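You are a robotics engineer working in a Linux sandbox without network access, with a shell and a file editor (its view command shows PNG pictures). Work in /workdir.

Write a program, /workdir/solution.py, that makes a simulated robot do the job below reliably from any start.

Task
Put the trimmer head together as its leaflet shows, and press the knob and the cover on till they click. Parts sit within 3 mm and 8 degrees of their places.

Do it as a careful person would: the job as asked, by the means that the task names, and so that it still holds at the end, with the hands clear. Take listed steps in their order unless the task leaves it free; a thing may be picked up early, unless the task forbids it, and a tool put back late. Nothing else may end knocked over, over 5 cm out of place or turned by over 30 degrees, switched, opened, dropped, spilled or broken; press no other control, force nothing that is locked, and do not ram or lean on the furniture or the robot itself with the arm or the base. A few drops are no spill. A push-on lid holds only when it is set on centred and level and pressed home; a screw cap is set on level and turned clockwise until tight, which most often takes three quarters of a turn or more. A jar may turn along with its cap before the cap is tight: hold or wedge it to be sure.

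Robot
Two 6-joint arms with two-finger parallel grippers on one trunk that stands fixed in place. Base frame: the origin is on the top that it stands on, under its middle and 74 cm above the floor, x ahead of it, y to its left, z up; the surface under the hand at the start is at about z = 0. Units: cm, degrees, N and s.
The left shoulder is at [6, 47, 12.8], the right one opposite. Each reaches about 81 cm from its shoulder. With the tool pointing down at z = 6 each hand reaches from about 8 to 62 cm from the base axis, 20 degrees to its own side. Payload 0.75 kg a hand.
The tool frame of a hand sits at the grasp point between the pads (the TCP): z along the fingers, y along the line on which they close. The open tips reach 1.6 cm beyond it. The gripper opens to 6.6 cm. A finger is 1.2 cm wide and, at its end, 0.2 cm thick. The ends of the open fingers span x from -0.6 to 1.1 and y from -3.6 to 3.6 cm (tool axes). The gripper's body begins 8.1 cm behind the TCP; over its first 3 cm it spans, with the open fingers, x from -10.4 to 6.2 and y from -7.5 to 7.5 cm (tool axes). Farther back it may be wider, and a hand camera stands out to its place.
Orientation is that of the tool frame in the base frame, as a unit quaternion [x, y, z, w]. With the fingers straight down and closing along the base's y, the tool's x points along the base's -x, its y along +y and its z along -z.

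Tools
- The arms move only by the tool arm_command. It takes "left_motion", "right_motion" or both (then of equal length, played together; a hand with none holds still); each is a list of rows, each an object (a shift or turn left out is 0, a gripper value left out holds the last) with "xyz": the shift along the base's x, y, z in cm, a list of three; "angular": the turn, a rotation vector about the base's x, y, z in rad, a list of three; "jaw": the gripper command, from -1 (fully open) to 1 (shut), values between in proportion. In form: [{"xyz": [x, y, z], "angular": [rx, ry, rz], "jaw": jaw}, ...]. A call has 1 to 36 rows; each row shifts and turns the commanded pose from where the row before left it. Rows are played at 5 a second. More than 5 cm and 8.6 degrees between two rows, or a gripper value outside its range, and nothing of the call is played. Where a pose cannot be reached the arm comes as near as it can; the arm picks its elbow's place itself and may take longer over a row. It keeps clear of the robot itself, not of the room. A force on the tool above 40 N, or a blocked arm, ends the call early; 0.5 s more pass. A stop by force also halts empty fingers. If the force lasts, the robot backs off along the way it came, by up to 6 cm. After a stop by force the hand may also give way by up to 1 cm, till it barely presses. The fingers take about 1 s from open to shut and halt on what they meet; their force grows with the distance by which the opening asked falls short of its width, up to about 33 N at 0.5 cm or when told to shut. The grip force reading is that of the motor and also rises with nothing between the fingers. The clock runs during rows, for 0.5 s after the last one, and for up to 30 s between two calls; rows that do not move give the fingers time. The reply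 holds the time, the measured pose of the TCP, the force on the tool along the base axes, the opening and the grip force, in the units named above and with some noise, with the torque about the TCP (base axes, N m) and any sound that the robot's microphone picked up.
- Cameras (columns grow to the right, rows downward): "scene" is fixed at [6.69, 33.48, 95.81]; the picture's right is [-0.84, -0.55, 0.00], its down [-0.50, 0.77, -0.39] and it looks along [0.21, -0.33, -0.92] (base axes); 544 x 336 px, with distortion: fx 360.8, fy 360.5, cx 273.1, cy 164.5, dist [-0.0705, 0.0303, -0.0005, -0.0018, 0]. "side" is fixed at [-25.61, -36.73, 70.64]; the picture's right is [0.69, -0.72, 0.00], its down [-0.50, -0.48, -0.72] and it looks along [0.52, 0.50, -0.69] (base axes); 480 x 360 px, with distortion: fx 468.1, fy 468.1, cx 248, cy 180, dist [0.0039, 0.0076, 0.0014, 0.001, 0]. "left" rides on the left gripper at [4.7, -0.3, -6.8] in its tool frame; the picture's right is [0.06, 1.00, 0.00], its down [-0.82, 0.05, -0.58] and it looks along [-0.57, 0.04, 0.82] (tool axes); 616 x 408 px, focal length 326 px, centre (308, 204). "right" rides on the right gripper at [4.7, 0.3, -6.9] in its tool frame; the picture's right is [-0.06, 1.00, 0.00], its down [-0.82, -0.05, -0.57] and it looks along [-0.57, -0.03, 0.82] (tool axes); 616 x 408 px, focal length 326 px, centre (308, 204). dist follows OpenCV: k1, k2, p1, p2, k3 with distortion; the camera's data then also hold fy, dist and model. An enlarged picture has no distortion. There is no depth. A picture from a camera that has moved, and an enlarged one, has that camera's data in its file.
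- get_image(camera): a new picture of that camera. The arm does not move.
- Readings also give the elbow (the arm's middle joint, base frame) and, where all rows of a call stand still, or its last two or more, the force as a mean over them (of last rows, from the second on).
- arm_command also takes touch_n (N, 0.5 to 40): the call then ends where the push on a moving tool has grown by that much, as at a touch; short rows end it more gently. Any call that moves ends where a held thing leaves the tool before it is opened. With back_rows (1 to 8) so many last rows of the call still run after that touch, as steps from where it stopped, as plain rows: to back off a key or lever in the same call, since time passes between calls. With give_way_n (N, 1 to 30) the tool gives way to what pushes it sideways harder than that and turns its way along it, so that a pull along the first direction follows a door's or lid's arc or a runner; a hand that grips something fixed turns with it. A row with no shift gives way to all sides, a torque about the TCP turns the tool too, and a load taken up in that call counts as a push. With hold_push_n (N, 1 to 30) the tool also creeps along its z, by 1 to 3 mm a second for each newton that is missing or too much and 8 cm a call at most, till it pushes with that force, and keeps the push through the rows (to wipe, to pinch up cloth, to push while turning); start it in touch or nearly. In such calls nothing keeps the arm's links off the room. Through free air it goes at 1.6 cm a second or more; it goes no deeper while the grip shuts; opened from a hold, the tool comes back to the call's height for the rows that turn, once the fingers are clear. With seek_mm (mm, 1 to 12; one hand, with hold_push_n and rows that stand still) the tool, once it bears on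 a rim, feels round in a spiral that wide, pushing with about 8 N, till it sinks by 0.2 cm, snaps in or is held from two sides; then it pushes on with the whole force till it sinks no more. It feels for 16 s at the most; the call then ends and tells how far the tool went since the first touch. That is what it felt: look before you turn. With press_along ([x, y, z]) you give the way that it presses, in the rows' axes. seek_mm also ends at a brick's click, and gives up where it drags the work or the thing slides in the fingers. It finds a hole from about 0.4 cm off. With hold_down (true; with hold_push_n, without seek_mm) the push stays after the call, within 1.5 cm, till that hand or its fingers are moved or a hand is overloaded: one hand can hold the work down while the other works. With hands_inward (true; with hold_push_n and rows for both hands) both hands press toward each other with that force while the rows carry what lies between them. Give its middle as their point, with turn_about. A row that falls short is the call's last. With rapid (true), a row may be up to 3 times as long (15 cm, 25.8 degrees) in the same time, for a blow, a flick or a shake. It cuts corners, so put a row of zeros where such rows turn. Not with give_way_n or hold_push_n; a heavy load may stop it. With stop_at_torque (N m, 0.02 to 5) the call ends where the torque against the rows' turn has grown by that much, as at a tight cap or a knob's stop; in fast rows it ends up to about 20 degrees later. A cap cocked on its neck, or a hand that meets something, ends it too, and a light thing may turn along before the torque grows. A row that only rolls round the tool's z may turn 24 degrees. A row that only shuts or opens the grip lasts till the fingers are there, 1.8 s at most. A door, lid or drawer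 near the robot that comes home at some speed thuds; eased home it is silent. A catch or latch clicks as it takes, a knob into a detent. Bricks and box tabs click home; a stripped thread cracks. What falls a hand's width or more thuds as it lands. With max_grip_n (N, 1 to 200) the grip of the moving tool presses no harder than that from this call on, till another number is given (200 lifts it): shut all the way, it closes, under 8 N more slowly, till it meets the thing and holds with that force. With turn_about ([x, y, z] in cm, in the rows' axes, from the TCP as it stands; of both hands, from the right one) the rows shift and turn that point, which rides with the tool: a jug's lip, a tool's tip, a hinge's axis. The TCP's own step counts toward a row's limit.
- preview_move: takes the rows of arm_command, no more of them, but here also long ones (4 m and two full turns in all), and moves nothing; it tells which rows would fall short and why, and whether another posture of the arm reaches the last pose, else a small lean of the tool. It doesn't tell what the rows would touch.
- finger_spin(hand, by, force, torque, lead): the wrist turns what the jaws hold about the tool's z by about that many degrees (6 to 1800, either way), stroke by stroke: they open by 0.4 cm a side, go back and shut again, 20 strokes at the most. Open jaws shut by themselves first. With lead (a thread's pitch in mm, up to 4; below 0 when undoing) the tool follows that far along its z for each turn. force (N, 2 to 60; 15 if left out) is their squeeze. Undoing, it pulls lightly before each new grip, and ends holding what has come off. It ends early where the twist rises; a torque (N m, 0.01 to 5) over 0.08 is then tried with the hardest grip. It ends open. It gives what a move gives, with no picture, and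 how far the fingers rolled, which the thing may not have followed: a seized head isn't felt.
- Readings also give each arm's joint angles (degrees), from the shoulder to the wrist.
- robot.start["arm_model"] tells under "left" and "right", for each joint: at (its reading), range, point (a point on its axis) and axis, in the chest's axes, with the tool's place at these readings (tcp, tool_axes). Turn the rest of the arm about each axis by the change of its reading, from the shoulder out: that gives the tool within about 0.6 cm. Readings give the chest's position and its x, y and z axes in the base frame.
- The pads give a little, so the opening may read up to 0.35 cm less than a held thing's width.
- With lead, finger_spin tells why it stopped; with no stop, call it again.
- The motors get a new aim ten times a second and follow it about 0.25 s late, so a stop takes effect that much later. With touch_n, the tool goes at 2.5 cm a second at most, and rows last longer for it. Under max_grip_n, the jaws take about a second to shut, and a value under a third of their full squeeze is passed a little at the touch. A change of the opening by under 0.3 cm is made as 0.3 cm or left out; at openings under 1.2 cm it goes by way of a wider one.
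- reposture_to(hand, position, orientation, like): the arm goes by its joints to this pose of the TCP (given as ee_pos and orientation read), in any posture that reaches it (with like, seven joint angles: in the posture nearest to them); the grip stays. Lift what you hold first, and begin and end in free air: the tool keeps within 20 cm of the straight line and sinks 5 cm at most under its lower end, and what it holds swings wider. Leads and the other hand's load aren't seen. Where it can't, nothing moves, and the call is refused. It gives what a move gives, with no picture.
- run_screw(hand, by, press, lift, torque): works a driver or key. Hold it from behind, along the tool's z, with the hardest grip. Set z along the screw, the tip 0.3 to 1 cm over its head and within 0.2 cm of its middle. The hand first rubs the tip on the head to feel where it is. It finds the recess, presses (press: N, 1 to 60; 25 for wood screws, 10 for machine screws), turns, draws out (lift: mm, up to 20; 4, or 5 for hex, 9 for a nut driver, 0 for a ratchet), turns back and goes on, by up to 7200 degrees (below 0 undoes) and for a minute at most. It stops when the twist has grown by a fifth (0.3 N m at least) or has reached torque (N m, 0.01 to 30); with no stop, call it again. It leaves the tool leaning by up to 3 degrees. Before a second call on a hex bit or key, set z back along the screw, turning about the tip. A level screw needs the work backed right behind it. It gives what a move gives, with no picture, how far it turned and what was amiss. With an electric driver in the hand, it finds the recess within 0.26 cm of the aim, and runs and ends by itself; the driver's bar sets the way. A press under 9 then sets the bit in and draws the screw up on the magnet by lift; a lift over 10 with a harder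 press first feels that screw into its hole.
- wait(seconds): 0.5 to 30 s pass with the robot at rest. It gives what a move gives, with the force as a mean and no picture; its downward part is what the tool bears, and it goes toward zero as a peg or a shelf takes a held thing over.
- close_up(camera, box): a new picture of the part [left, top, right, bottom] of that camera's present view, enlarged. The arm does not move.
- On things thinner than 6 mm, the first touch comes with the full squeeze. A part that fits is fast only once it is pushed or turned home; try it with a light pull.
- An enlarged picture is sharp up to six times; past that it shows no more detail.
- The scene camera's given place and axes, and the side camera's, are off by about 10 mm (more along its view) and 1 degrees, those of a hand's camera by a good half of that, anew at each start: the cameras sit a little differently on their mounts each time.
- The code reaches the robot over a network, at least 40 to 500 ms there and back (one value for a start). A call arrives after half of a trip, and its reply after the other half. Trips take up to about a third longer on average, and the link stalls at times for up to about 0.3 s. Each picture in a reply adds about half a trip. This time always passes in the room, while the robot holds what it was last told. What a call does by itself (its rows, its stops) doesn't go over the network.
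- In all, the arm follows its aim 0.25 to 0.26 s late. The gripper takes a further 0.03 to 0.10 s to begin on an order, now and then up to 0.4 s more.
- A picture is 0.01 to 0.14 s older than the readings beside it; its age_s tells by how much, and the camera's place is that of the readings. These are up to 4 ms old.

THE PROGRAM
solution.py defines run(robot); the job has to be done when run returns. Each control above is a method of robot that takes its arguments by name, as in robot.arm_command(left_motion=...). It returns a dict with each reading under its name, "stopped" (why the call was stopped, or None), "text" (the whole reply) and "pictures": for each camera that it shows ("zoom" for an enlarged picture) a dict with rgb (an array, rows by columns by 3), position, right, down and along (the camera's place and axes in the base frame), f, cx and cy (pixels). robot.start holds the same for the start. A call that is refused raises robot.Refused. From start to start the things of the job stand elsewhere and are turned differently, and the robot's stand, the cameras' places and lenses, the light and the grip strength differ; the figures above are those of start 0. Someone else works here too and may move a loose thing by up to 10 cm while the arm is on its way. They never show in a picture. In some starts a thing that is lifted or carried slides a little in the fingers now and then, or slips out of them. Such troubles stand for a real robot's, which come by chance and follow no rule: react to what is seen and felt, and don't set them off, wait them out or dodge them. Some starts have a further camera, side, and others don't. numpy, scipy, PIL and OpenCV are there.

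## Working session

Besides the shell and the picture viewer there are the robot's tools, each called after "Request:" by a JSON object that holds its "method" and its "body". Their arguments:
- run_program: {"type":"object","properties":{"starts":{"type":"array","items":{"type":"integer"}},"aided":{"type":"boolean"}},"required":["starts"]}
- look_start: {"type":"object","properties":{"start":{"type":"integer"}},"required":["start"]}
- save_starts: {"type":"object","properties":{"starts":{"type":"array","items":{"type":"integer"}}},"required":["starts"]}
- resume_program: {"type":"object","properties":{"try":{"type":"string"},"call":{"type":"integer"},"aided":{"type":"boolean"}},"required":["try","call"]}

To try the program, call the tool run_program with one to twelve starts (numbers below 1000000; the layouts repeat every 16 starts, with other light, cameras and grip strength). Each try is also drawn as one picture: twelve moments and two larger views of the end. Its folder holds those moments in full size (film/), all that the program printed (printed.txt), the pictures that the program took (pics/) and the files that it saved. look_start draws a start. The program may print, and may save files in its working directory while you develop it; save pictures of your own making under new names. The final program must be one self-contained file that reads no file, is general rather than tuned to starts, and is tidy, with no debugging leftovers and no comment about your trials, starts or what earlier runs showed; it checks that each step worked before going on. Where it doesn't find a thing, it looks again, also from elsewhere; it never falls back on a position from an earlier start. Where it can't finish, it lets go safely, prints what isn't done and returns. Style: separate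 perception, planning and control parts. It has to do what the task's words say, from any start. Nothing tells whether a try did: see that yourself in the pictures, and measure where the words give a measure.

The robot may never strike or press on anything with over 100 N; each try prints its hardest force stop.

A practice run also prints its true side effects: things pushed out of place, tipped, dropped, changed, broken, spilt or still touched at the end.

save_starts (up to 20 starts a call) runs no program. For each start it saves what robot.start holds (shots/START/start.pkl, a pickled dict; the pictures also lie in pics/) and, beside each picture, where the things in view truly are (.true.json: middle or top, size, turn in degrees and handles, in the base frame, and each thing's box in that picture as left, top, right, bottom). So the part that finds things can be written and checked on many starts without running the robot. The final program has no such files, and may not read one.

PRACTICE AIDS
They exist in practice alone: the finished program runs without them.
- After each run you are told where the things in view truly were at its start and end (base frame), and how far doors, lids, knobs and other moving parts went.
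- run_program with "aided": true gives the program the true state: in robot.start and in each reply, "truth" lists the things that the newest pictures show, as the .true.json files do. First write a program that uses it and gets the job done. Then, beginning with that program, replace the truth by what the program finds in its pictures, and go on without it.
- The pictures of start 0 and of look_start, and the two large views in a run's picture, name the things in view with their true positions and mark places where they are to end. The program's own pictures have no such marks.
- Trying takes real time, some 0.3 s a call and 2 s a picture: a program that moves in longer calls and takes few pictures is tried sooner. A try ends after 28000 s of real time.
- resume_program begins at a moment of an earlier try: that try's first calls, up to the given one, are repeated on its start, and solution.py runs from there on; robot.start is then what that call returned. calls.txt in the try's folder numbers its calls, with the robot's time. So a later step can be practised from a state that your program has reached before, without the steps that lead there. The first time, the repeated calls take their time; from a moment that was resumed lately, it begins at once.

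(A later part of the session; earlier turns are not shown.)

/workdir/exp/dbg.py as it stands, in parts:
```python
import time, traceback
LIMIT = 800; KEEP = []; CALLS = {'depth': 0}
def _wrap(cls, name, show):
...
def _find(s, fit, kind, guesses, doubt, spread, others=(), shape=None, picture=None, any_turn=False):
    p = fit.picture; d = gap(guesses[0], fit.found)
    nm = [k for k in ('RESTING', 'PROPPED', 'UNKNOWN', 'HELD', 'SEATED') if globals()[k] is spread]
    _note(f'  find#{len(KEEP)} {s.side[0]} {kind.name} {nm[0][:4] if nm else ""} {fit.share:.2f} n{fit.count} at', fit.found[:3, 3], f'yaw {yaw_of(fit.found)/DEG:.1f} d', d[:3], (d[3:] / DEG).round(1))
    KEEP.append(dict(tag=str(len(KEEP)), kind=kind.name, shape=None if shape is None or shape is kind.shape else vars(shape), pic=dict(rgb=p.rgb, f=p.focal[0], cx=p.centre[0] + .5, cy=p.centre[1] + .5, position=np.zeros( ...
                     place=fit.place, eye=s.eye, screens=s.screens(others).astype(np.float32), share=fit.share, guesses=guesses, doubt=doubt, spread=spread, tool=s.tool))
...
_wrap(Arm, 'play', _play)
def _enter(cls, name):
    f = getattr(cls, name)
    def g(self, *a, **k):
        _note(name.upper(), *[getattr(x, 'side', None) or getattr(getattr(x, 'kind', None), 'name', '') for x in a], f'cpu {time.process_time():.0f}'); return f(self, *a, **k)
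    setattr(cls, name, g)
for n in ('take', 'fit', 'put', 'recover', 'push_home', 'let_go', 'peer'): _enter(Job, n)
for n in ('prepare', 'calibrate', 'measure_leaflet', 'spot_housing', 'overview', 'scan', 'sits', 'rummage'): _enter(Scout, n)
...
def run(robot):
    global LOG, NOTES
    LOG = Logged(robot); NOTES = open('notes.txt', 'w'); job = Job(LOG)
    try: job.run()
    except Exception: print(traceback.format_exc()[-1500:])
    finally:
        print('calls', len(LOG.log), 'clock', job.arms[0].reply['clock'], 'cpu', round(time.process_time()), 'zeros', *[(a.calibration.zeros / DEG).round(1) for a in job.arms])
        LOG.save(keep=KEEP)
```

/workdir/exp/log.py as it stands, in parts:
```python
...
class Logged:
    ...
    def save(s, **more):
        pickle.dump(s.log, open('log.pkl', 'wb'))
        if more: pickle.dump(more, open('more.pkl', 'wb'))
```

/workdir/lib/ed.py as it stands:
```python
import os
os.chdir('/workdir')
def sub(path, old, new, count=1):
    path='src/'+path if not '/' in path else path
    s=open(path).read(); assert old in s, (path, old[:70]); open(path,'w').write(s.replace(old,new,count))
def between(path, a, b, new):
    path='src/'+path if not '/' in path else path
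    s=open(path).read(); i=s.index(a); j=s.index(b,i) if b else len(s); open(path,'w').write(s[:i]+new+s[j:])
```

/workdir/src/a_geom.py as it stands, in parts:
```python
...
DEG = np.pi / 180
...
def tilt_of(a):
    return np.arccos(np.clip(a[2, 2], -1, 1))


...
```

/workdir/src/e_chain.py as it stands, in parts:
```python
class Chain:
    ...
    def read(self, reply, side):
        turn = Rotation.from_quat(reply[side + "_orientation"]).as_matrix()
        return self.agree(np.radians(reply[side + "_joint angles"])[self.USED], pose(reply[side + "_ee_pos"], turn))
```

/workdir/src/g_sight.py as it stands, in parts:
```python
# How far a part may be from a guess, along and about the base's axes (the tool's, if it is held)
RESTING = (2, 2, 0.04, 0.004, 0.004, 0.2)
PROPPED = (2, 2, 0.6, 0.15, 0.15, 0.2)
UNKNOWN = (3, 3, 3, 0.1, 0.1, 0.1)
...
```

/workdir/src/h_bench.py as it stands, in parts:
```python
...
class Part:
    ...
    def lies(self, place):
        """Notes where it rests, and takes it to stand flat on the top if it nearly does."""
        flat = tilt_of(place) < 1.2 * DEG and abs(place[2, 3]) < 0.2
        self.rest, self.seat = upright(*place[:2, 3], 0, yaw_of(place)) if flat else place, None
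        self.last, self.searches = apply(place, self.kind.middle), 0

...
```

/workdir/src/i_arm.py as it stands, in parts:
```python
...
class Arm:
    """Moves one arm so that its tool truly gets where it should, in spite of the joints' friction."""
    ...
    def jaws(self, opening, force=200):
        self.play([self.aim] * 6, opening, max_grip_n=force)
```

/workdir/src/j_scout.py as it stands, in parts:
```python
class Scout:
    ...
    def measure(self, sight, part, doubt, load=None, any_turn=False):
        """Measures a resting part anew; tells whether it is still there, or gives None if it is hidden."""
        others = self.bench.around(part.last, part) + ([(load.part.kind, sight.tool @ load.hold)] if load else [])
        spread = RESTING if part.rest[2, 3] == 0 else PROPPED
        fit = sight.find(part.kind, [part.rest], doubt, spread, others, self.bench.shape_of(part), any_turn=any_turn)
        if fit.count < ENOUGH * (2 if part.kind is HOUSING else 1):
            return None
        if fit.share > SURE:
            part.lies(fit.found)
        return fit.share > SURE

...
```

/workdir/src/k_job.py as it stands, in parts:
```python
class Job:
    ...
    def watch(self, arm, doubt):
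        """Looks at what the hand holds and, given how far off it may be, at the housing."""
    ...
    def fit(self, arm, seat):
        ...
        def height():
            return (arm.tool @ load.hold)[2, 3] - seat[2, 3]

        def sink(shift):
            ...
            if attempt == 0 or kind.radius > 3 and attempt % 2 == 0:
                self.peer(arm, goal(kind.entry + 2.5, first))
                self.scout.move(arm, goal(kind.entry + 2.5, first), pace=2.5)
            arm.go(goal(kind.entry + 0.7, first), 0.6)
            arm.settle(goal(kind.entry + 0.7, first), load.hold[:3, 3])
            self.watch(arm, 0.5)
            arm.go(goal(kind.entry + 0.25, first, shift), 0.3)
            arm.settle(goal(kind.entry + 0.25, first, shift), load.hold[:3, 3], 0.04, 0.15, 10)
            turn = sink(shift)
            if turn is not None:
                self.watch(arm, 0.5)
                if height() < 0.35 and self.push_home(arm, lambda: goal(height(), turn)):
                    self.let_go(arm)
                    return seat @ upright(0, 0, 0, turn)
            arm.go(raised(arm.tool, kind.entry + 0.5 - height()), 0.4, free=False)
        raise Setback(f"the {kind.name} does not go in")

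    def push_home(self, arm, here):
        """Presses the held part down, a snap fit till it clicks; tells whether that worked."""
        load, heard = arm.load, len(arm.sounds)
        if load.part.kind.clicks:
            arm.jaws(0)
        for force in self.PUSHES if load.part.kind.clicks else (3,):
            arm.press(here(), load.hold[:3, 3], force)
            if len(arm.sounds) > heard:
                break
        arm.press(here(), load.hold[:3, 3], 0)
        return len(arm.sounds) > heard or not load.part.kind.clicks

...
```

View /workdir/tmp/m.png

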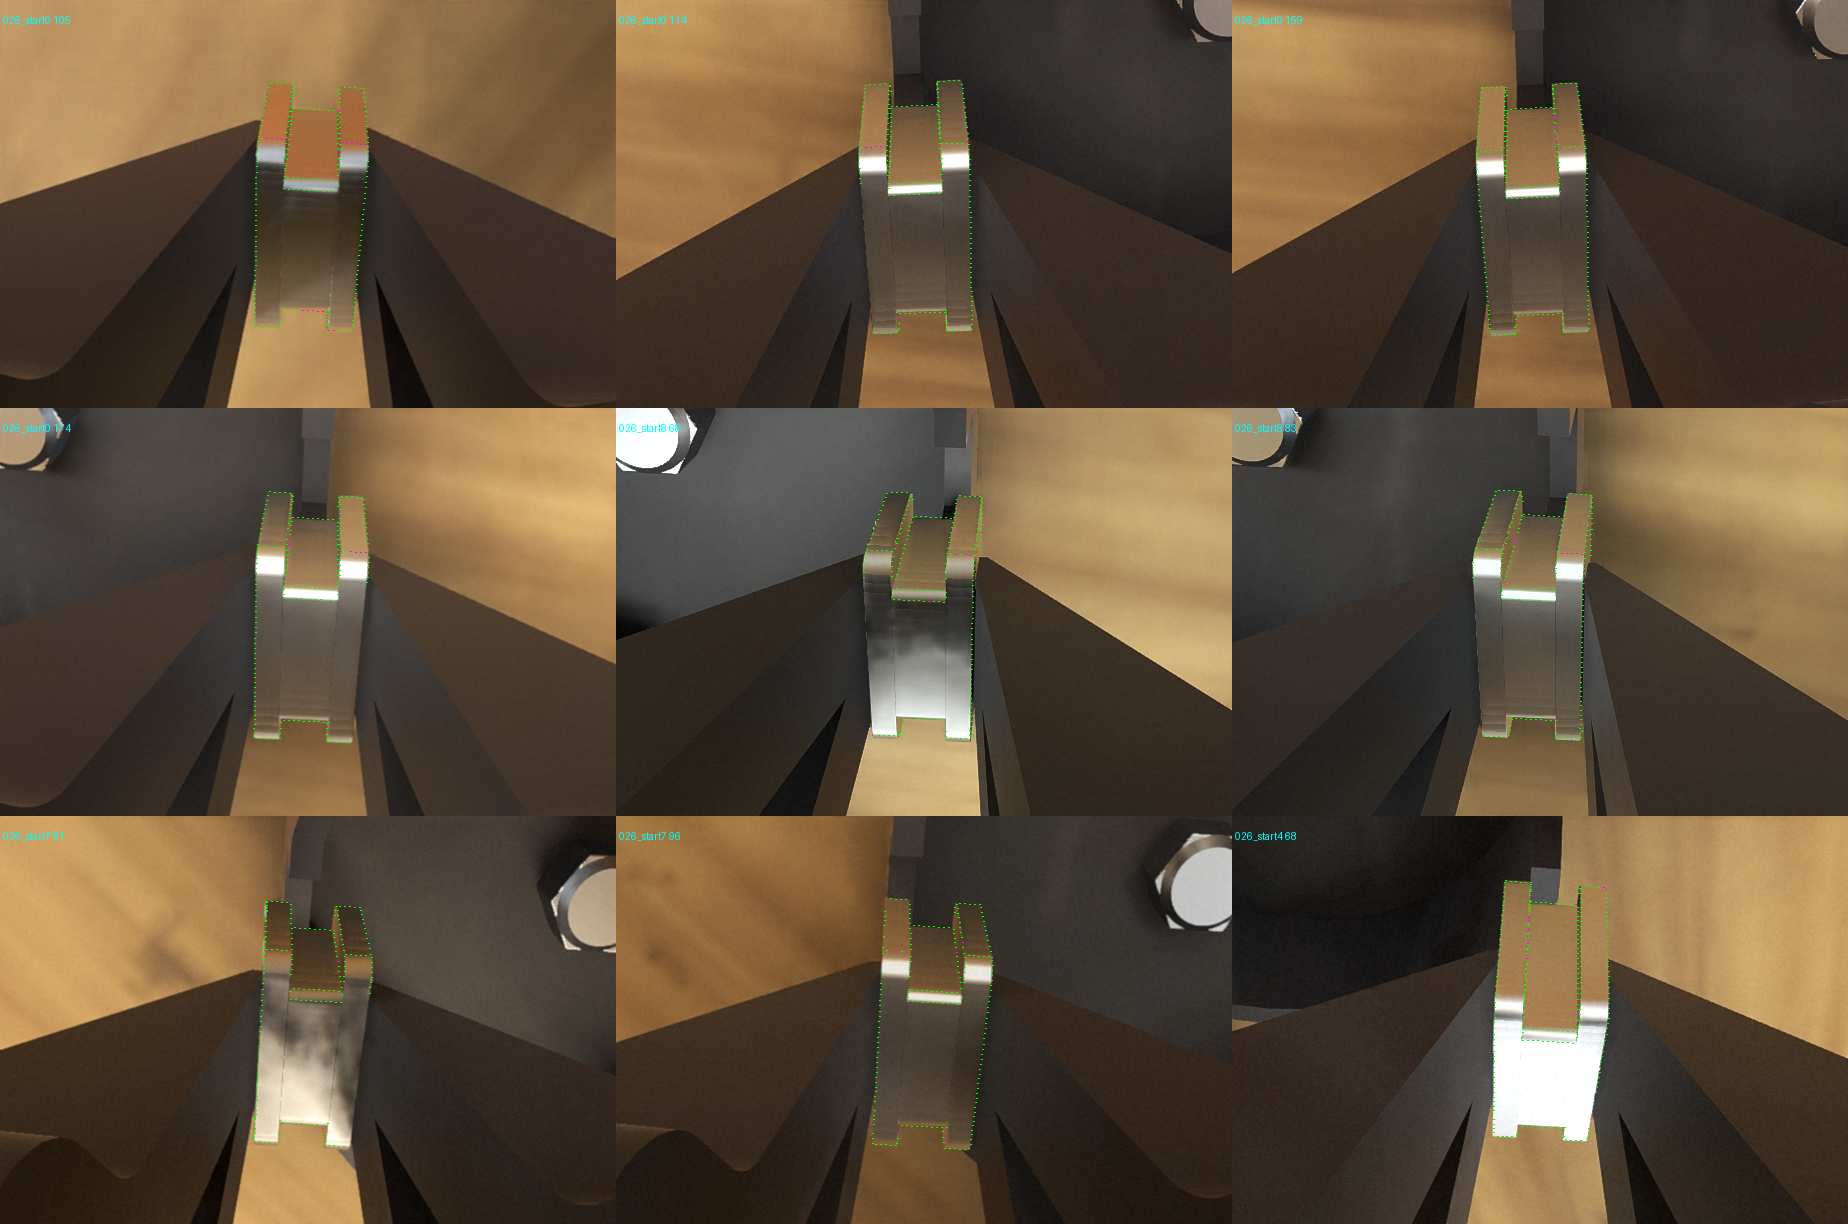

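```bash
cd /workdir && python3 - <<'EOF'
exec(open('lib/ed.py').read())
sub('g_sight.py','RESTING = (2, 2, 0.04, 0.004, 0.004, 0.2)\n','RESTING = (2, 2, 0.04, 0.002, 0.002, 0.2)\nTRACKED = (2, 2, 0.04, 0.002, 0.002, 0.03)\n')
sub('j_scout.py','spread = RESTING if part.rest[2, 3] == 0 else PROPPED','spread = TRACKED if part.rest[2, 3] == 0 else PROPPED')
sub('h_bench.py','tilt_of(place) < 1.2 * DEG','tilt_of(place) < 1.6 * DEG')
sub('k_job.py','''            turn = sink(shift)
''','''            turn = sink(shift)
            if turn is None and height() < kind.entry / 2 and not kind.clicks:
                self.regrip(arm)
                turn = sink(shift)
''')
sub('k_job.py','''    def push_home(''','''    def regrip(self, arm):
        """Lets a part that is jammed half way in find its own way for a moment."""
        load, arm.load = arm.load, None
        arm.jaws(load.width + 0.5)
        arm.load = load
        arm.jaws(0, self.GRIP)
        self.watch(arm, 0.5)

    def push_home(''')
sub('exp/dbg.py',"'UNKNOWN', 'HELD'","'TRACKED', 'UNKNOWN', 'HELD'")
sub('exp/dbg.py',"'let_go', 'peer'","'let_go', 'peer', 'regrip'")
sub('exp/dbg.py',"LIMIT = 800","LIMIT = 1000")
sub('exp/dbg.py',"def _enter(","""FOLLOW = []
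_follow = Arm.follow
def _fo(a, path, opening=None, free=True):
    before, bias = a.angles, a.bias; _follow(a, path, opening, free)
    FOLLOW.append(dict(call=len(LOG.log), side=a.side, before=before, goal=path[-1], prev=path[-2] if len(path) > 1 else before, n=len(path), aim=a.aim, got=a.angles, bias=bias, free=free, load=a.load and a.load.part.kind.name))
Arm.follow = _fo
def _enter(""")
sub('exp/dbg.py',"LOG.save(keep=KEEP)","LOG.save(keep=KEEP, follow=FOLLOW)")
EOF
./mk.sh exp/dbg.py; du -sh runs; df -h . | tail -1
```

```text
3.3G	runs
/dev/vda        252G  4.8G   77G   6% /
```

Request:
{"method": "run_program", "body": {"starts": [1,2,3,5,6,9,10,11,12,13,14,15], "aided": true}}

```text
start 1: the program ran to its end; ended at 1111 s after 567 calls; force stops 0; side effects: none; picture: runs/027_start1/film.png
truly, at the start (base frame, cm): trimmer head housing middle [42.6, -3.3, 1.9], turned -144.0 degrees; line eyelet middle [47.8, 16.3, 0.9], turned 1.0 degrees; line eyelet middle [44.0, 12.2, 0.9], turned 146.0 degrees; drive hub middle [26.5, 26.7, 1.1], turned -114.0 degrees; bump spring middle [26.5, 12.5, 1.3], turned -118.0 degrees; wound spool middle [14.9, 8.1, 2.2], turned -93.0 degrees; bump knob middle [18.8, -10.4, 1.4], turned 20.0 degrees; spool cover middle [43.9, -19.7, 1.3], turned -31.0 degrees; trimmer head leaflet middle [64.9, 3.4, 13.3], turned -86.0 degrees
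truly, at the end (base frame, cm): trimmer head housing middle [44.2, 3.3, 1.9], turned -145.0 degrees; line eyelet middle [48.2, 6.0, 2.9], turned 35.0 degrees; line eyelet middle [40.3, 0.5, 2.9], turned -145.0 degrees; drive hub middle [44.2, 3.2, 1.5], turned -85.0 degrees; bump spring middle [44.2, 3.2, 3.1], turned -91.0 degrees; wound spool middle [44.2, 3.2, 3.1], turned -13.0 degrees; bump knob middle [44.2, 3.2, 5.0], turned -5.0 degrees; spool cover middle [44.2, 3.3, 4.3], turned 35.0 degrees
Taking a step up again: the eyelet can't be fitted as it is held
Taking a step up again: the housing is not where it was
The trimmer head is together.
calls 568 clock 922.5 cpu 154 zeros [-0.9  0.1 -0.   3.1 -0.  -1.2] [-0.7 -0.4  0.2  2.   0.1  0.4]

start 2: the program ran to its end; ended at 3 s after 3 calls; force stops 0; side effects: none; picture: runs/027_start2/film.png
truly, at the start (base frame, cm): trimmer head housing middle [27.5, 14.1, 1.9], turned 107.0 degrees; line eyelet middle [37.1, 15.0, 0.9], turned 150.0 degrees; line eyelet middle [17.0, 12.4, 0.9], turned 18.0 degrees; drive hub middle [9.1, 10.2, 1.1], turned 144.0 degrees; bump spring middle [39.4, 19.0, 1.3], turned 98.0 degrees; wound spool middle [24.4, 32.1, 2.2], turned -166.0 degrees; bump knob middle [11.5, -4.1, 1.4], turned 6.0 degrees; spool cover middle [36.9, -4.5, 1.3], turned 116.0 degrees; trimmer head leaflet middle [59.5, 15.7, 13.3], turned -96.0 degrees
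truly, at the end (base frame, cm): trimmer head housing middle [27.5, 14.1, 1.9], turned 107.0 degrees; line eyelet middle [37.1, 15.0, 0.9], turned 150.0 degrees; line eyelet middle [17.0, 12.4, 0.9], turned 18.0 degrees; drive hub middle [9.1, 10.2, 1.1], turned 144.0 degrees; bump spring middle [39.4, 19.0, 1.3], turned 98.0 degrees; wound spool middle [24.4, 32.1, 2.2], turned -166.0 degrees; bump knob middle [11.5, -4.1, 1.4], turned 6.0 degrees; spool cover middle [36.9, -4.5, 1.3], turned 116.0 degrees; trimmer head leaflet middle [59.5, 15.7, 13.3], turned -96.0 degrees
                                                                                                                                     ~^^^^^^^^^^^^^^^
  File "solution.py", line 1469, in overview
    self.park(arm)
    ~~~~~~~~~^^^^^
  File "solution.py", line 1445, in park
    arm.travel(self.planner.way(arm, goal, arm.hull()))
    ~~~~~~~~~~^^^^^^^^^^^^^^^^^^^^^^^^^^^^^^^^^^^^^^^^^
  File "solution.py", line 1380, in travel
    self.follow([angles for a, b in legs for angles in self.between(a, b, pace, easing=True)], opening, free)
    ~~~~~~~~~~~^^^^^^^^^^^^^^^^^^^^^^^^^^^^^^^^^^^^^^^^^^^^^^^^^^^^^^^^^^^^^^^^^^^^^^^^^^^^^^^^^^^^^^^^^^^^^^
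  File "solution.py", line 1929, in _fo
    before, bias = a.angles, a.bias; _follow(a, path, opening, free)
                                     ~~~~~~~^^^^^^^^^^^^^^^^^^^^^^^^
  File "solution.py", line 1373, in follow
    self.play(aims + [aims[-1] + self.FLICK, aims[-1]], opening)
    ~~~~~~~~~^^^^^^^^^^^^^^^^^^^^^^^^^^^^^^^^^^^^^^^^^^^^^^^^^^^
  File "solution.py", line 1911, in g
    r = f(self, *a, **k); show(self, r, *a, **k); return r
  File "solution.py", line 1343, in play
    step = gap(self.chain.at(self.aim), self.chain.at(aim))
               ~~~~~~~~~~~~~^^^^^^^^^^
  File "solution.py", line 663, in at
    return self.forward(angles)[0]
           ~~~~~~~~~~~~^^^^^^^^
  File "solution.py", line 658, in forward
    turn = rot(axis * angles[k])
                      ~~~~~~^^^
TypeError: 'NoneType' object is not subscriptable

calls 4 clock 2.9 cpu 2 zeros [0. 0. 0. 0. 0. 0.] [0. 0. 0. 0. 0. 0.]

start 3: the program ran to its end; ended at 1560 s after 908 calls; force stops 0; side effects: none; picture: runs/027_start3/film.png
truly, at the start (base frame, cm): trimmer head housing middle [40.8, -4.6, 1.9], turned 178.0 degrees; line eyelet middle [22.6, -9.1, 0.9], turned 179.0 degrees; line eyelet middle [35.5, 4.9, 0.9], turned -107.0 degrees; drive hub middle [42.9, 27.3, 1.1], turned 147.0 degrees; bump spring middle [49.2, 6.8, 1.3], turned 96.0 degrees; wound spool middle [27.1, 17.8, 2.2], turned 86.0 degrees; bump knob middle [41.6, -42.2, 1.4], turned 139.0 degrees; spool cover middle [37.7, -19.3, 1.3], turned -138.0 degrees; trimmer head leaflet middle [62.8, -5.2, 13.3], turned -93.0 degrees
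truly, at the end (base frame, cm): trimmer head housing middle [40.9, -4.7, 1.9], turned 178.0 degrees; line eyelet middle [36.0, -4.5, 2.9], turned 178.0 degrees; line eyelet middle [40.2, 6.0, 0.9], turned -40.0 degrees; drive hub middle [42.9, 27.3, 1.1], turned 147.0 degrees; bump spring middle [49.2, 6.8, 1.3], turned 96.0 degrees; wound spool middle [27.1, 17.8, 2.2], turned 86.0 degrees; bump knob middle [41.6, -42.2, 1.4], turned 139.0 degrees; spool cover middle [37.7, -19.3, 1.3], turned -138.0 degrees
Taking a step up again: the eyelet can't be fitted as it is held
Taking a step up again: the eyelet can't be fitted as it is held
Taking a step up again: the eyelet can't be fitted as it is held
Taking a step up again: the eyelet can't be fitted as it is held
Taking a step up again: the eyelet can't be fitted as it is held
Taking a step up again: the eyelet can't be fitted as it is held
Taking a step up again: the eyelet can't be fitted as it is held
Taking a step up again: the eyelet can't be fitted as it is held
Taking a step up again: the eyelet can't be fitted as it is held
Taking a step up again: the eyelet can't be fitted as it is held
Taking a step up again: the eyelet can't be fitted as it is held
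Taking a step up again: the eyelet can't be fitted as it is held
Taking a step up again: the eyelet can't be fitted as it is held
Taking a step up again: the eyelet can't be fitted as it is held
Taking a step up again: the eyelet can't be fitted as it is held
Taking a step up again: the eyelet can't be fitted as it is held
Taking a step up again: the eyelet can't be fitted as it is held
Taking a step up again: the eyelet can't be fitted as it is held
Taking a step up again: the eyelet can't be fitted as it is held
Taking a step up again: the eyelet can't be fitted as it is held
Taking a step up again: the eyelet can't be fitted as it is held
Taking a step up again: the eyelet can't be fitted as it is held
Taking a step up again: the eyelet can't be fitted as it is held
Taking a step up again: the eyelet can't be fitted as it is held
Not fitted: eyelet, hub, spring, spool, knob, cover
calls 909 clock 1538.8 cpu 139 zeros [-0.5 -0.   0.5  0.6 -0.3  2.4] [-0.2 -0.1  0.3  1.7 -1.1  1.7]

start 5: the program ran to its end; ended at 5 s after 3 calls; force stops 0; side effects: none; picture: runs/027_start5/film.png
truly, at the start (base frame, cm): trimmer head housing middle [24.9, -1.3, 1.9], turned -89.0 degrees; line eyelet middle [7.3, 33.9, 0.9], turned -162.0 degrees; line eyelet middle [20.6, 29.6, 0.9], turned 68.0 degrees; drive hub middle [14.8, 12.7, 1.1], turned -58.0 degrees; bump spring middle [22.6, 10.1, 1.3], turned -134.0 degrees; wound spool middle [31.2, 19.5, 2.2], turned -58.0 degrees; bump knob middle [8.6, -3.6, 1.4], turned -91.0 degrees; spool cover middle [28.1, -16.3, 1.3], turned 67.0 degrees; trimmer head leaflet middle [52.6, 9.1, 13.3], turned -95.0 degrees
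truly, at the end (base frame, cm): trimmer head housing middle [24.9, -1.3, 1.9], turned -89.0 degrees; line eyelet middle [7.3, 33.9, 0.9], turned -162.0 degrees; line eyelet middle [20.6, 29.6, 0.9], turned 68.0 degrees; drive hub middle [14.8, 12.7, 1.1], turned -58.0 degrees; bump spring middle [22.6, 10.1, 1.3], turned -134.0 degrees; wound spool middle [31.2, 19.5, 2.2], turned -58.0 degrees; bump knob middle [8.6, -3.6, 1.4], turned -91.0 degrees; spool cover middle [28.1, -16.3, 1.3], turned 67.0 degrees; trimmer head leaflet middle [52.6, 9.1, 13.3], turned -95.0 degrees
                                                                                                                                     ~^^^^^^^^^^^^^^^
  File "solution.py", line 1469, in overview
    self.park(arm)
    ~~~~~~~~~^^^^^
  File "solution.py", line 1445, in park
    arm.travel(self.planner.way(arm, goal, arm.hull()))
    ~~~~~~~~~~^^^^^^^^^^^^^^^^^^^^^^^^^^^^^^^^^^^^^^^^^
  File "solution.py", line 1380, in travel
    self.follow([angles for a, b in legs for angles in self.between(a, b, pace, easing=True)], opening, free)
    ~~~~~~~~~~~^^^^^^^^^^^^^^^^^^^^^^^^^^^^^^^^^^^^^^^^^^^^^^^^^^^^^^^^^^^^^^^^^^^^^^^^^^^^^^^^^^^^^^^^^^^^^^
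  File "solution.py", line 1929, in _fo
    before, bias = a.angles, a.bias; _follow(a, path, opening, free)
                                     ~~~~~~~^^^^^^^^^^^^^^^^^^^^^^^^
  File "solution.py", line 1373, in follow
    self.play(aims + [aims[-1] + self.FLICK, aims[-1]], opening)
    ~~~~~~~~~^^^^^^^^^^^^^^^^^^^^^^^^^^^^^^^^^^^^^^^^^^^^^^^^^^^
  File "solution.py", line 1911, in g
    r = f(self, *a, **k); show(self, r, *a, **k); return r
  File "solution.py", line 1343, in play
    step = gap(self.chain.at(self.aim), self.chain.at(aim))
               ~~~~~~~~~~~~~^^^^^^^^^^
  File "solution.py", line 663, in at
    return self.forward(angles)[0]
           ~~~~~~~~~~~~^^^^^^^^
  File "solution.py", line 658, in forward
    turn = rot(axis * angles[k])
                      ~~~~~~^^^
TypeError: 'NoneType' object is not subscriptable

calls 4 clock 5.2 cpu 2 zeros [0. 0. 0. 0. 0. 0.] [0. 0. 0. 0. 0. 0.]

start 6: the program ran to its end; ended at 871 s after 501 calls; force stops 0; side effects: none; picture: runs/027_start6/film.png
truly, at the start (base frame, cm): trimmer head housing middle [32.0, 12.8, 1.9], turned 171.0 degrees; line eyelet middle [23.3, -0.7, 0.9], turned 109.0 degrees; line eyelet middle [15.4, 10.4, 0.9], turned -45.0 degrees; drive hub middle [10.6, -1.7, 1.1], turned 42.0 degrees; bump spring middle [10.0, 6.4, 1.3], turned 0.0 degrees; wound spool middle [23.3, 27.8, 2.2], turned 116.0 degrees; bump knob middle [30.0, 1.2, 1.4], turned -69.0 degrees; spool cover middle [27.0, -24.5, 1.6], turned -111.0 degrees; trimmer head leaflet middle [54.8, -5.5, 13.3], turned -94.0 degrees
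truly, at the end (base frame, cm): trimmer head housing middle [31.8, 13.0, 1.9], turned 172.0 degrees; line eyelet middle [27.1, 13.6, 2.9], turned 172.0 degrees; line eyelet middle [36.6, 12.3, 2.9], turned 172.0 degrees; wound spool middle [31.9, 12.9, 3.1], turned 109.0 degrees; bump knob middle [31.9, 12.9, 5.0], turned -63.0 degrees; spool cover middle [31.8, 13.0, 4.3], turned -8.0 degrees
Taking a step up again: the hub is not where it was
The trimmer head is together.
calls 502 clock 871.4 cpu 165 zeros [ 0.8 -0.4 -0.3 -0.7 -1.1 -3.6] [-0.9 -0.2 -0.4  1.8  2.  -0.5]

start 9: the program ran to its end; ended at 1335 s after 739 calls; force stops 0; side effects: none; picture: runs/027_start9/film.png
truly, at the start (base frame, cm): trimmer head housing middle [17.0, -6.2, 1.9], turned 37.0 degrees; line eyelet middle [24.6, 22.7, 0.9], turned 103.0 degrees; line eyelet middle [12.5, -17.2, 0.9], turned 162.0 degrees; drive hub middle [22.9, 4.7, 1.1], turned -99.0 degrees; bump spring middle [27.6, -21.3, 1.3], turned -51.0 degrees; wound spool middle [8.4, 17.8, 2.2], turned 153.0 degrees; bump knob middle [20.1, -18.1, 1.4], turned -174.0 degrees; spool cover middle [3.3, -29.9, 1.3], turned -131.0 degrees; trimmer line spool middle [59.4, 34.0, 58.2], turned -86.0 degrees
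truly, at the end (base frame, cm): trimmer head housing middle [16.9, -5.8, 1.9], turned 35.0 degrees; line eyelet middle [20.9, -3.1, 2.9], turned 35.0 degrees; line eyelet middle [12.9, -8.6, 2.9], turned -144.0 degrees; wound spool middle [16.8, -5.9, 3.1], turned 173.0 degrees; bump knob middle [16.8, -5.9, 5.0], turned -169.0 degrees; spool cover middle [16.9, -5.8, 4.3], turned -144.0 degrees; trimmer line spool middle [59.4, 34.0, 58.2], turned -86.0 degrees
Taking a step up again: the eyelet can't be fitted as it is held
Taking a step up again: the eyelet is not where it was
Taking a step up again: the eyelet can't be fitted as it is held
Taking a step up again: the eyelet can't be fitted as it is held
Taking a step up again: the eyelet can't be fitted as it is held
Taking a step up again: the eyelet can't be fitted as it is held
Taking a step up again: the eyelet can't be fitted as it is held
Taking a step up again: the eyelet can't be fitted as it is held
Taking a step up again: the eyelet can't be fitted as it is held
Taking a step up again: the right arm stopped: out of reach
The trimmer head is together.
calls 740 clock 1168.1 cpu 213 zeros [-0.1 -0.  -0.1 -0.2  2.6 -0.1] [ 1.2  0.1 -0.2 -2.3  1.1  1.7]

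start 10: the program ran to its end; ended at 714 s after 434 calls; force stops 0; side effects: none; picture: runs/027_start10/film.png
truly, at the start (base frame, cm): trimmer head housing middle [28.8, 11.1, 1.9], turned -78.0 degrees; line eyelet middle [19.6, 10.0, 0.9], turned 81.0 degrees; line eyelet middle [39.2, 27.7, 0.9], turned 120.0 degrees; drive hub middle [28.5, 20.6, 1.1], turned -24.0 degrees; bump spring middle [15.5, 0.9, 1.3], turned 40.0 degrees; wound spool middle [19.9, 36.8, 2.2], turned 112.0 degrees; bump knob middle [39.1, -9.1, 1.4], turned 68.0 degrees; spool cover middle [25.1, -24.4, 1.5], turned -37.0 degrees; trimmer head leaflet middle [58.7, 10.3, 13.3], turned -96.0 degrees
truly, at the end (base frame, cm): trimmer head housing middle [28.2, 11.7, 1.9], turned -76.0 degrees; line eyelet middle [29.4, 6.9, 2.9], turned 103.0 degrees; line eyelet middle [27.1, 16.3, 2.9], turned 104.0 degrees; drive hub middle [28.3, 11.7, 1.5], turned -16.0 degrees; bump spring middle [28.2, 11.7, 3.1], turned -3.0 degrees; wound spool middle [28.3, 11.7, 3.1], turned 80.0 degrees; bump knob middle [28.3, 11.7, 5.0], turned 96.0 degrees; spool cover middle [28.2, 11.7, 4.3], turned -76.0 degrees
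Taking a step up again: the eyelet is not where it was
Taking a step up again: the spring is not where it was
The trimmer head is together.
calls 435 clock 532.6 cpu 118 zeros [ 0.4 -0.3 -0.1 -1.3  0.8  0.6] [-0.1 -0.1  0.1  0.2  0.4  2.4]

start 11: the program ran to its end; ended at 889 s after 529 calls; force stops 0; side effects: none; picture: runs/027_start11/film.png
truly, at the start (base frame, cm): trimmer head housing middle [25.8, 6.9, 1.9], turned -32.0 degrees; line eyelet middle [11.1, 29.5, 0.9], turned -71.0 degrees; line eyelet middle [36.3, 27.4, 0.9], turned -91.0 degrees; drive hub middle [22.3, 31.0, 1.1], turned 158.0 degrees; bump spring middle [45.6, 0.4, 1.3], turned -55.0 degrees; wound spool middle [41.9, 43.9, 2.2], turned 6.0 degrees; bump knob middle [21.4, -10.1, 1.4], turned 153.0 degrees; spool cover middle [43.7, -18.0, 1.3], turned 83.0 degrees; trimmer head leaflet middle [67.4, 7.6, 13.3], turned -84.0 degrees
truly, at the end (base frame, cm): trimmer head housing middle [25.5, 7.4, 1.9], turned -33.0 degrees; line eyelet middle [21.4, 10.0, 2.9], turned 147.0 degrees; line eyelet middle [29.6, 4.8, 2.9], turned -33.0 degrees; drive hub middle [25.5, 7.4, 1.5], turned 147.0 degrees; bump spring middle [25.5, 7.4, 3.1], turned -40.0 degrees; wound spool middle [25.5, 7.4, 3.1], turned -51.0 degrees; bump knob middle [25.5, 7.4, 5.0], turned 165.0 degrees; spool cover middle [25.5, 7.4, 4.3], turned 148.0 degrees
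Taking a step up again: the spool slipped out of the fingers
The trimmer head is together.
calls 530 clock 790.2 cpu 148 zeros [ 1.7  0.  -0.4 -2.5 -2.2 -5. ] [ 0.2  0.4 -0.2 -2.5  1.3 -2.4]

start 12: the program ran to its end; ended at 1594 s after 844 calls; force stops 0; side effects: none; picture: runs/027_start12/film.png
truly, at the start (base frame, cm): trimmer head housing middle [34.1, 4.0, 1.9], turned -91.0 degrees; line eyelet middle [28.0, -10.7, 0.9], turned 64.0 degrees; line eyelet middle [18.0, 14.3, 0.9], turned -79.0 degrees; drive hub middle [14.3, 19.4, 1.1], turned 172.0 degrees; bump spring middle [32.1, -6.5, 1.3], turned -105.0 degrees; wound spool middle [24.2, 29.4, 2.2], turned 172.0 degrees; bump knob middle [11.5, -12.2, 1.4], turned 117.0 degrees; spool cover middle [50.2, -23.8, 1.3], turned -173.0 degrees; trimmer head leaflet middle [61.3, 8.5, 13.3], turned -72.0 degrees
truly, at the end (base frame, cm): trimmer head housing middle [34.1, 3.5, 1.9], turned -91.0 degrees; line eyelet middle [34.0, -1.4, 2.9], turned 89.0 degrees; line eyelet middle [34.2, 8.3, 2.9], turned -91.0 degrees; drive hub middle [34.1, 3.5, 1.5], turned 148.0 degrees; bump spring middle [34.1, 3.5, 3.1], turned -95.0 degrees; wound spool middle [34.1, 3.5, 3.1], turned 145.0 degrees; bump knob middle [34.1, 3.5, 5.0], turned 96.0 degrees; spool cover middle [34.1, 3.5, 4.3], turned -91.0 degrees
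Taking a step up again: the right arm stopped: out of reach
Taking a step up again: the right arm stopped: out of reach
Taking a step up again: the knob does not go in
The trimmer head is together.
calls 845 clock 1282.5 cpu 206 zeros [-0.7 -0.1 -0.1  3.3 -1.5 -2.3] [ 0.1 -0.1  0.2 -1.7 -0.1  0.2]

start 13: the program ran to its end; ended at 709 s after 411 calls; force stops 0; side effects: none; picture: runs/027_start13/film.png
truly, at the start (base frame, cm): trimmer head housing middle [37.6, 20.0, 1.9], turned -102.0 degrees; line eyelet middle [33.4, 10.8, 0.9], turned 20.0 degrees; line eyelet middle [36.1, 31.2, 0.9], turned -166.0 degrees; drive hub middle [15.4, 6.7, 1.1], turned -111.0 degrees; bump spring middle [38.8, 4.3, 1.3], turned -152.0 degrees; wound spool middle [23.9, 34.2, 2.2], turned -144.0 degrees; bump knob middle [25.4, 23.5, 1.4], turned 90.0 degrees; spool cover middle [35.7, -7.6, 1.4], turned 91.0 degrees; trimmer head leaflet middle [63.0, 24.4, 13.3], turned -74.0 degrees
truly, at the end (base frame, cm): trimmer head housing middle [37.5, 20.6, 1.9], turned -104.0 degrees; line eyelet middle [38.6, 25.3, 2.9], turned 76.0 degrees; line eyelet middle [36.3, 15.9, 2.9], turned -104.0 degrees; drive hub middle [37.5, 20.6, 1.5], turned -105.0 degrees; bump spring middle [37.5, 20.6, 3.1], turned -145.0 degrees; wound spool middle [37.4, 20.6, 3.1], turned -159.0 degrees; bump knob middle [37.4, 20.6, 5.0], turned 89.0 degrees; spool cover middle [37.5, 20.6, 4.3], turned 76.0 degrees
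The trimmer head is together.
calls 412 clock 709.3 cpu 148 zeros [-0.1 -0.  -0.2  2.9 -1.4 -0.7] [ 0.8  0.1  0.1 -4.7  0.7 -2.3]

start 14: the program ran to its end; ended at 803 s after 452 calls; force stops 0; side effects: none; picture: runs/027_start14/film.png
truly, at the start (base frame, cm): trimmer head housing middle [32.8, -1.2, 1.9], turned 166.0 degrees; line eyelet middle [17.3, -8.9, 0.9], turned 27.0 degrees; line eyelet middle [40.7, 38.5, 0.9], turned -2.0 degrees; drive hub middle [17.9, 7.7, 1.1], turned -75.0 degrees; bump spring middle [30.8, 36.2, 1.3], turned -19.0 degrees; wound spool middle [37.1, 26.2, 2.2], turned 147.0 degrees; bump knob middle [29.4, 11.1, 1.4], turned 12.0 degrees; spool cover middle [26.9, -25.0, 1.5], turned -10.0 degrees
truly, at the end (base frame, cm): trimmer head housing middle [33.0, -0.7, 1.9], turned 165.0 degrees; line eyelet middle [37.7, -1.9, 2.9], turned -15.0 degrees; line eyelet middle [28.4, 0.5, 2.9], turned -15.0 degrees; drive hub middle [33.0, -0.6, 1.5], turned -15.0 degrees; bump spring middle [33.0, -0.6, 3.1], turned -48.0 degrees; wound spool middle [33.0, -0.6, 3.1], turned 116.0 degrees; bump knob middle [33.0, -0.6, 5.0], turned 12.0 degrees; spool cover middle [33.0, -0.7, 4.3], turned -14.0 degrees
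Taking a step up again: the cover is not where it was
The trimmer head is together.
calls 453 clock 708.8 cpu 134 zeros [-0.4 -0.3 -0.3  1.7 -0.4  3. ] [ 0.8  0.1  0.  -2.3 -1.6  1.7]

start 15: the program ran to its end; ended at 675 s after 351 calls; force stops 0; side effects: none; picture: runs/027_start15/film.png
truly, at the start (base frame, cm): trimmer head housing middle [16.7, -9.3, 1.9], turned 174.0 degrees; line eyelet middle [34.2, -4.2, 0.9], turned 166.0 degrees; line eyelet middle [31.2, -10.5, 0.9], turned -176.0 degrees; drive hub middle [11.3, 21.3, 1.1], turned 9.0 degrees; bump spring middle [24.3, 24.9, 1.3], turned -109.0 degrees; wound spool middle [24.3, 14.0, 2.2], turned 24.0 degrees; bump knob middle [5.1, 11.6, 1.4], turned 139.0 degrees; spool cover middle [6.1, -28.8, 1.3], turned -95.0 degrees; trimmer head leaflet middle [53.1, 9.3, 13.3], turned -76.0 degrees
truly, at the end (base frame, cm): trimmer head housing middle [16.8, -9.4, 1.9], turned 175.0 degrees; line eyelet middle [34.2, -4.2, 0.9], turned 166.0 degrees; line eyelet middle [21.6, -9.8, 2.9], turned -5.0 degrees; drive hub middle [11.3, 21.3, 1.1], turned 9.0 degrees; bump spring middle [24.3, 24.9, 1.3], turned -109.0 degrees; wound spool middle [24.3, 14.0, 2.2], turned 24.0 degrees; bump knob middle [5.1, 11.6, 1.4], turned 139.0 degrees; spool cover middle [6.1, -28.8, 1.3], turned -95.0 degrees
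Taking a step up again: there is no way to take the housing
Taking a step up again: there is no way to take the housing
Taking a step up again: there is no way to take the housing
Taking a step up again: there is no way to take the housing
Taking a step up again: there is no way to take the housing
Taking a step up again: there is no way to take the housing
Taking a step up again: there is no way to take the housing
Taking a step up again: there is no way to take the housing
Taking a step up again: there is no way to take the housing
Taking a step up again: there is no way to take the housing
Taking a step up again: there is no way to take the housing
Taking a step up again: there is no way to take the housing
Taking a step up again: there is no way to take the housing
Taking a step up again: there is no way to take the housing
Taking a step up again: there is no way to take the housing
Taking a step up again: there is no way to take the housing
Taking a step up again: there is no way to take the housing
Taking a step up again: there is no way to take the housing
Taking a step up again: there is no way to take the housing
Taking a step up again: there is no way to take the housing
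Taking a step up again: there is no way to take the housing
Taking a step up again: there is no way to take the housing
Taking a step up again: there is no way to take the housing
Taking a step up again: there is no way to take the housing
Not fitted: eyelet, hub, spring, spool, knob, cover
calls 352 clock 661.9 cpu 117 zeros [ 0.4 -0.3  0.4 -1.3 -2.8  2.6] [-0.6 -0.5  0.4  3.1 -2.9  3.5]
```

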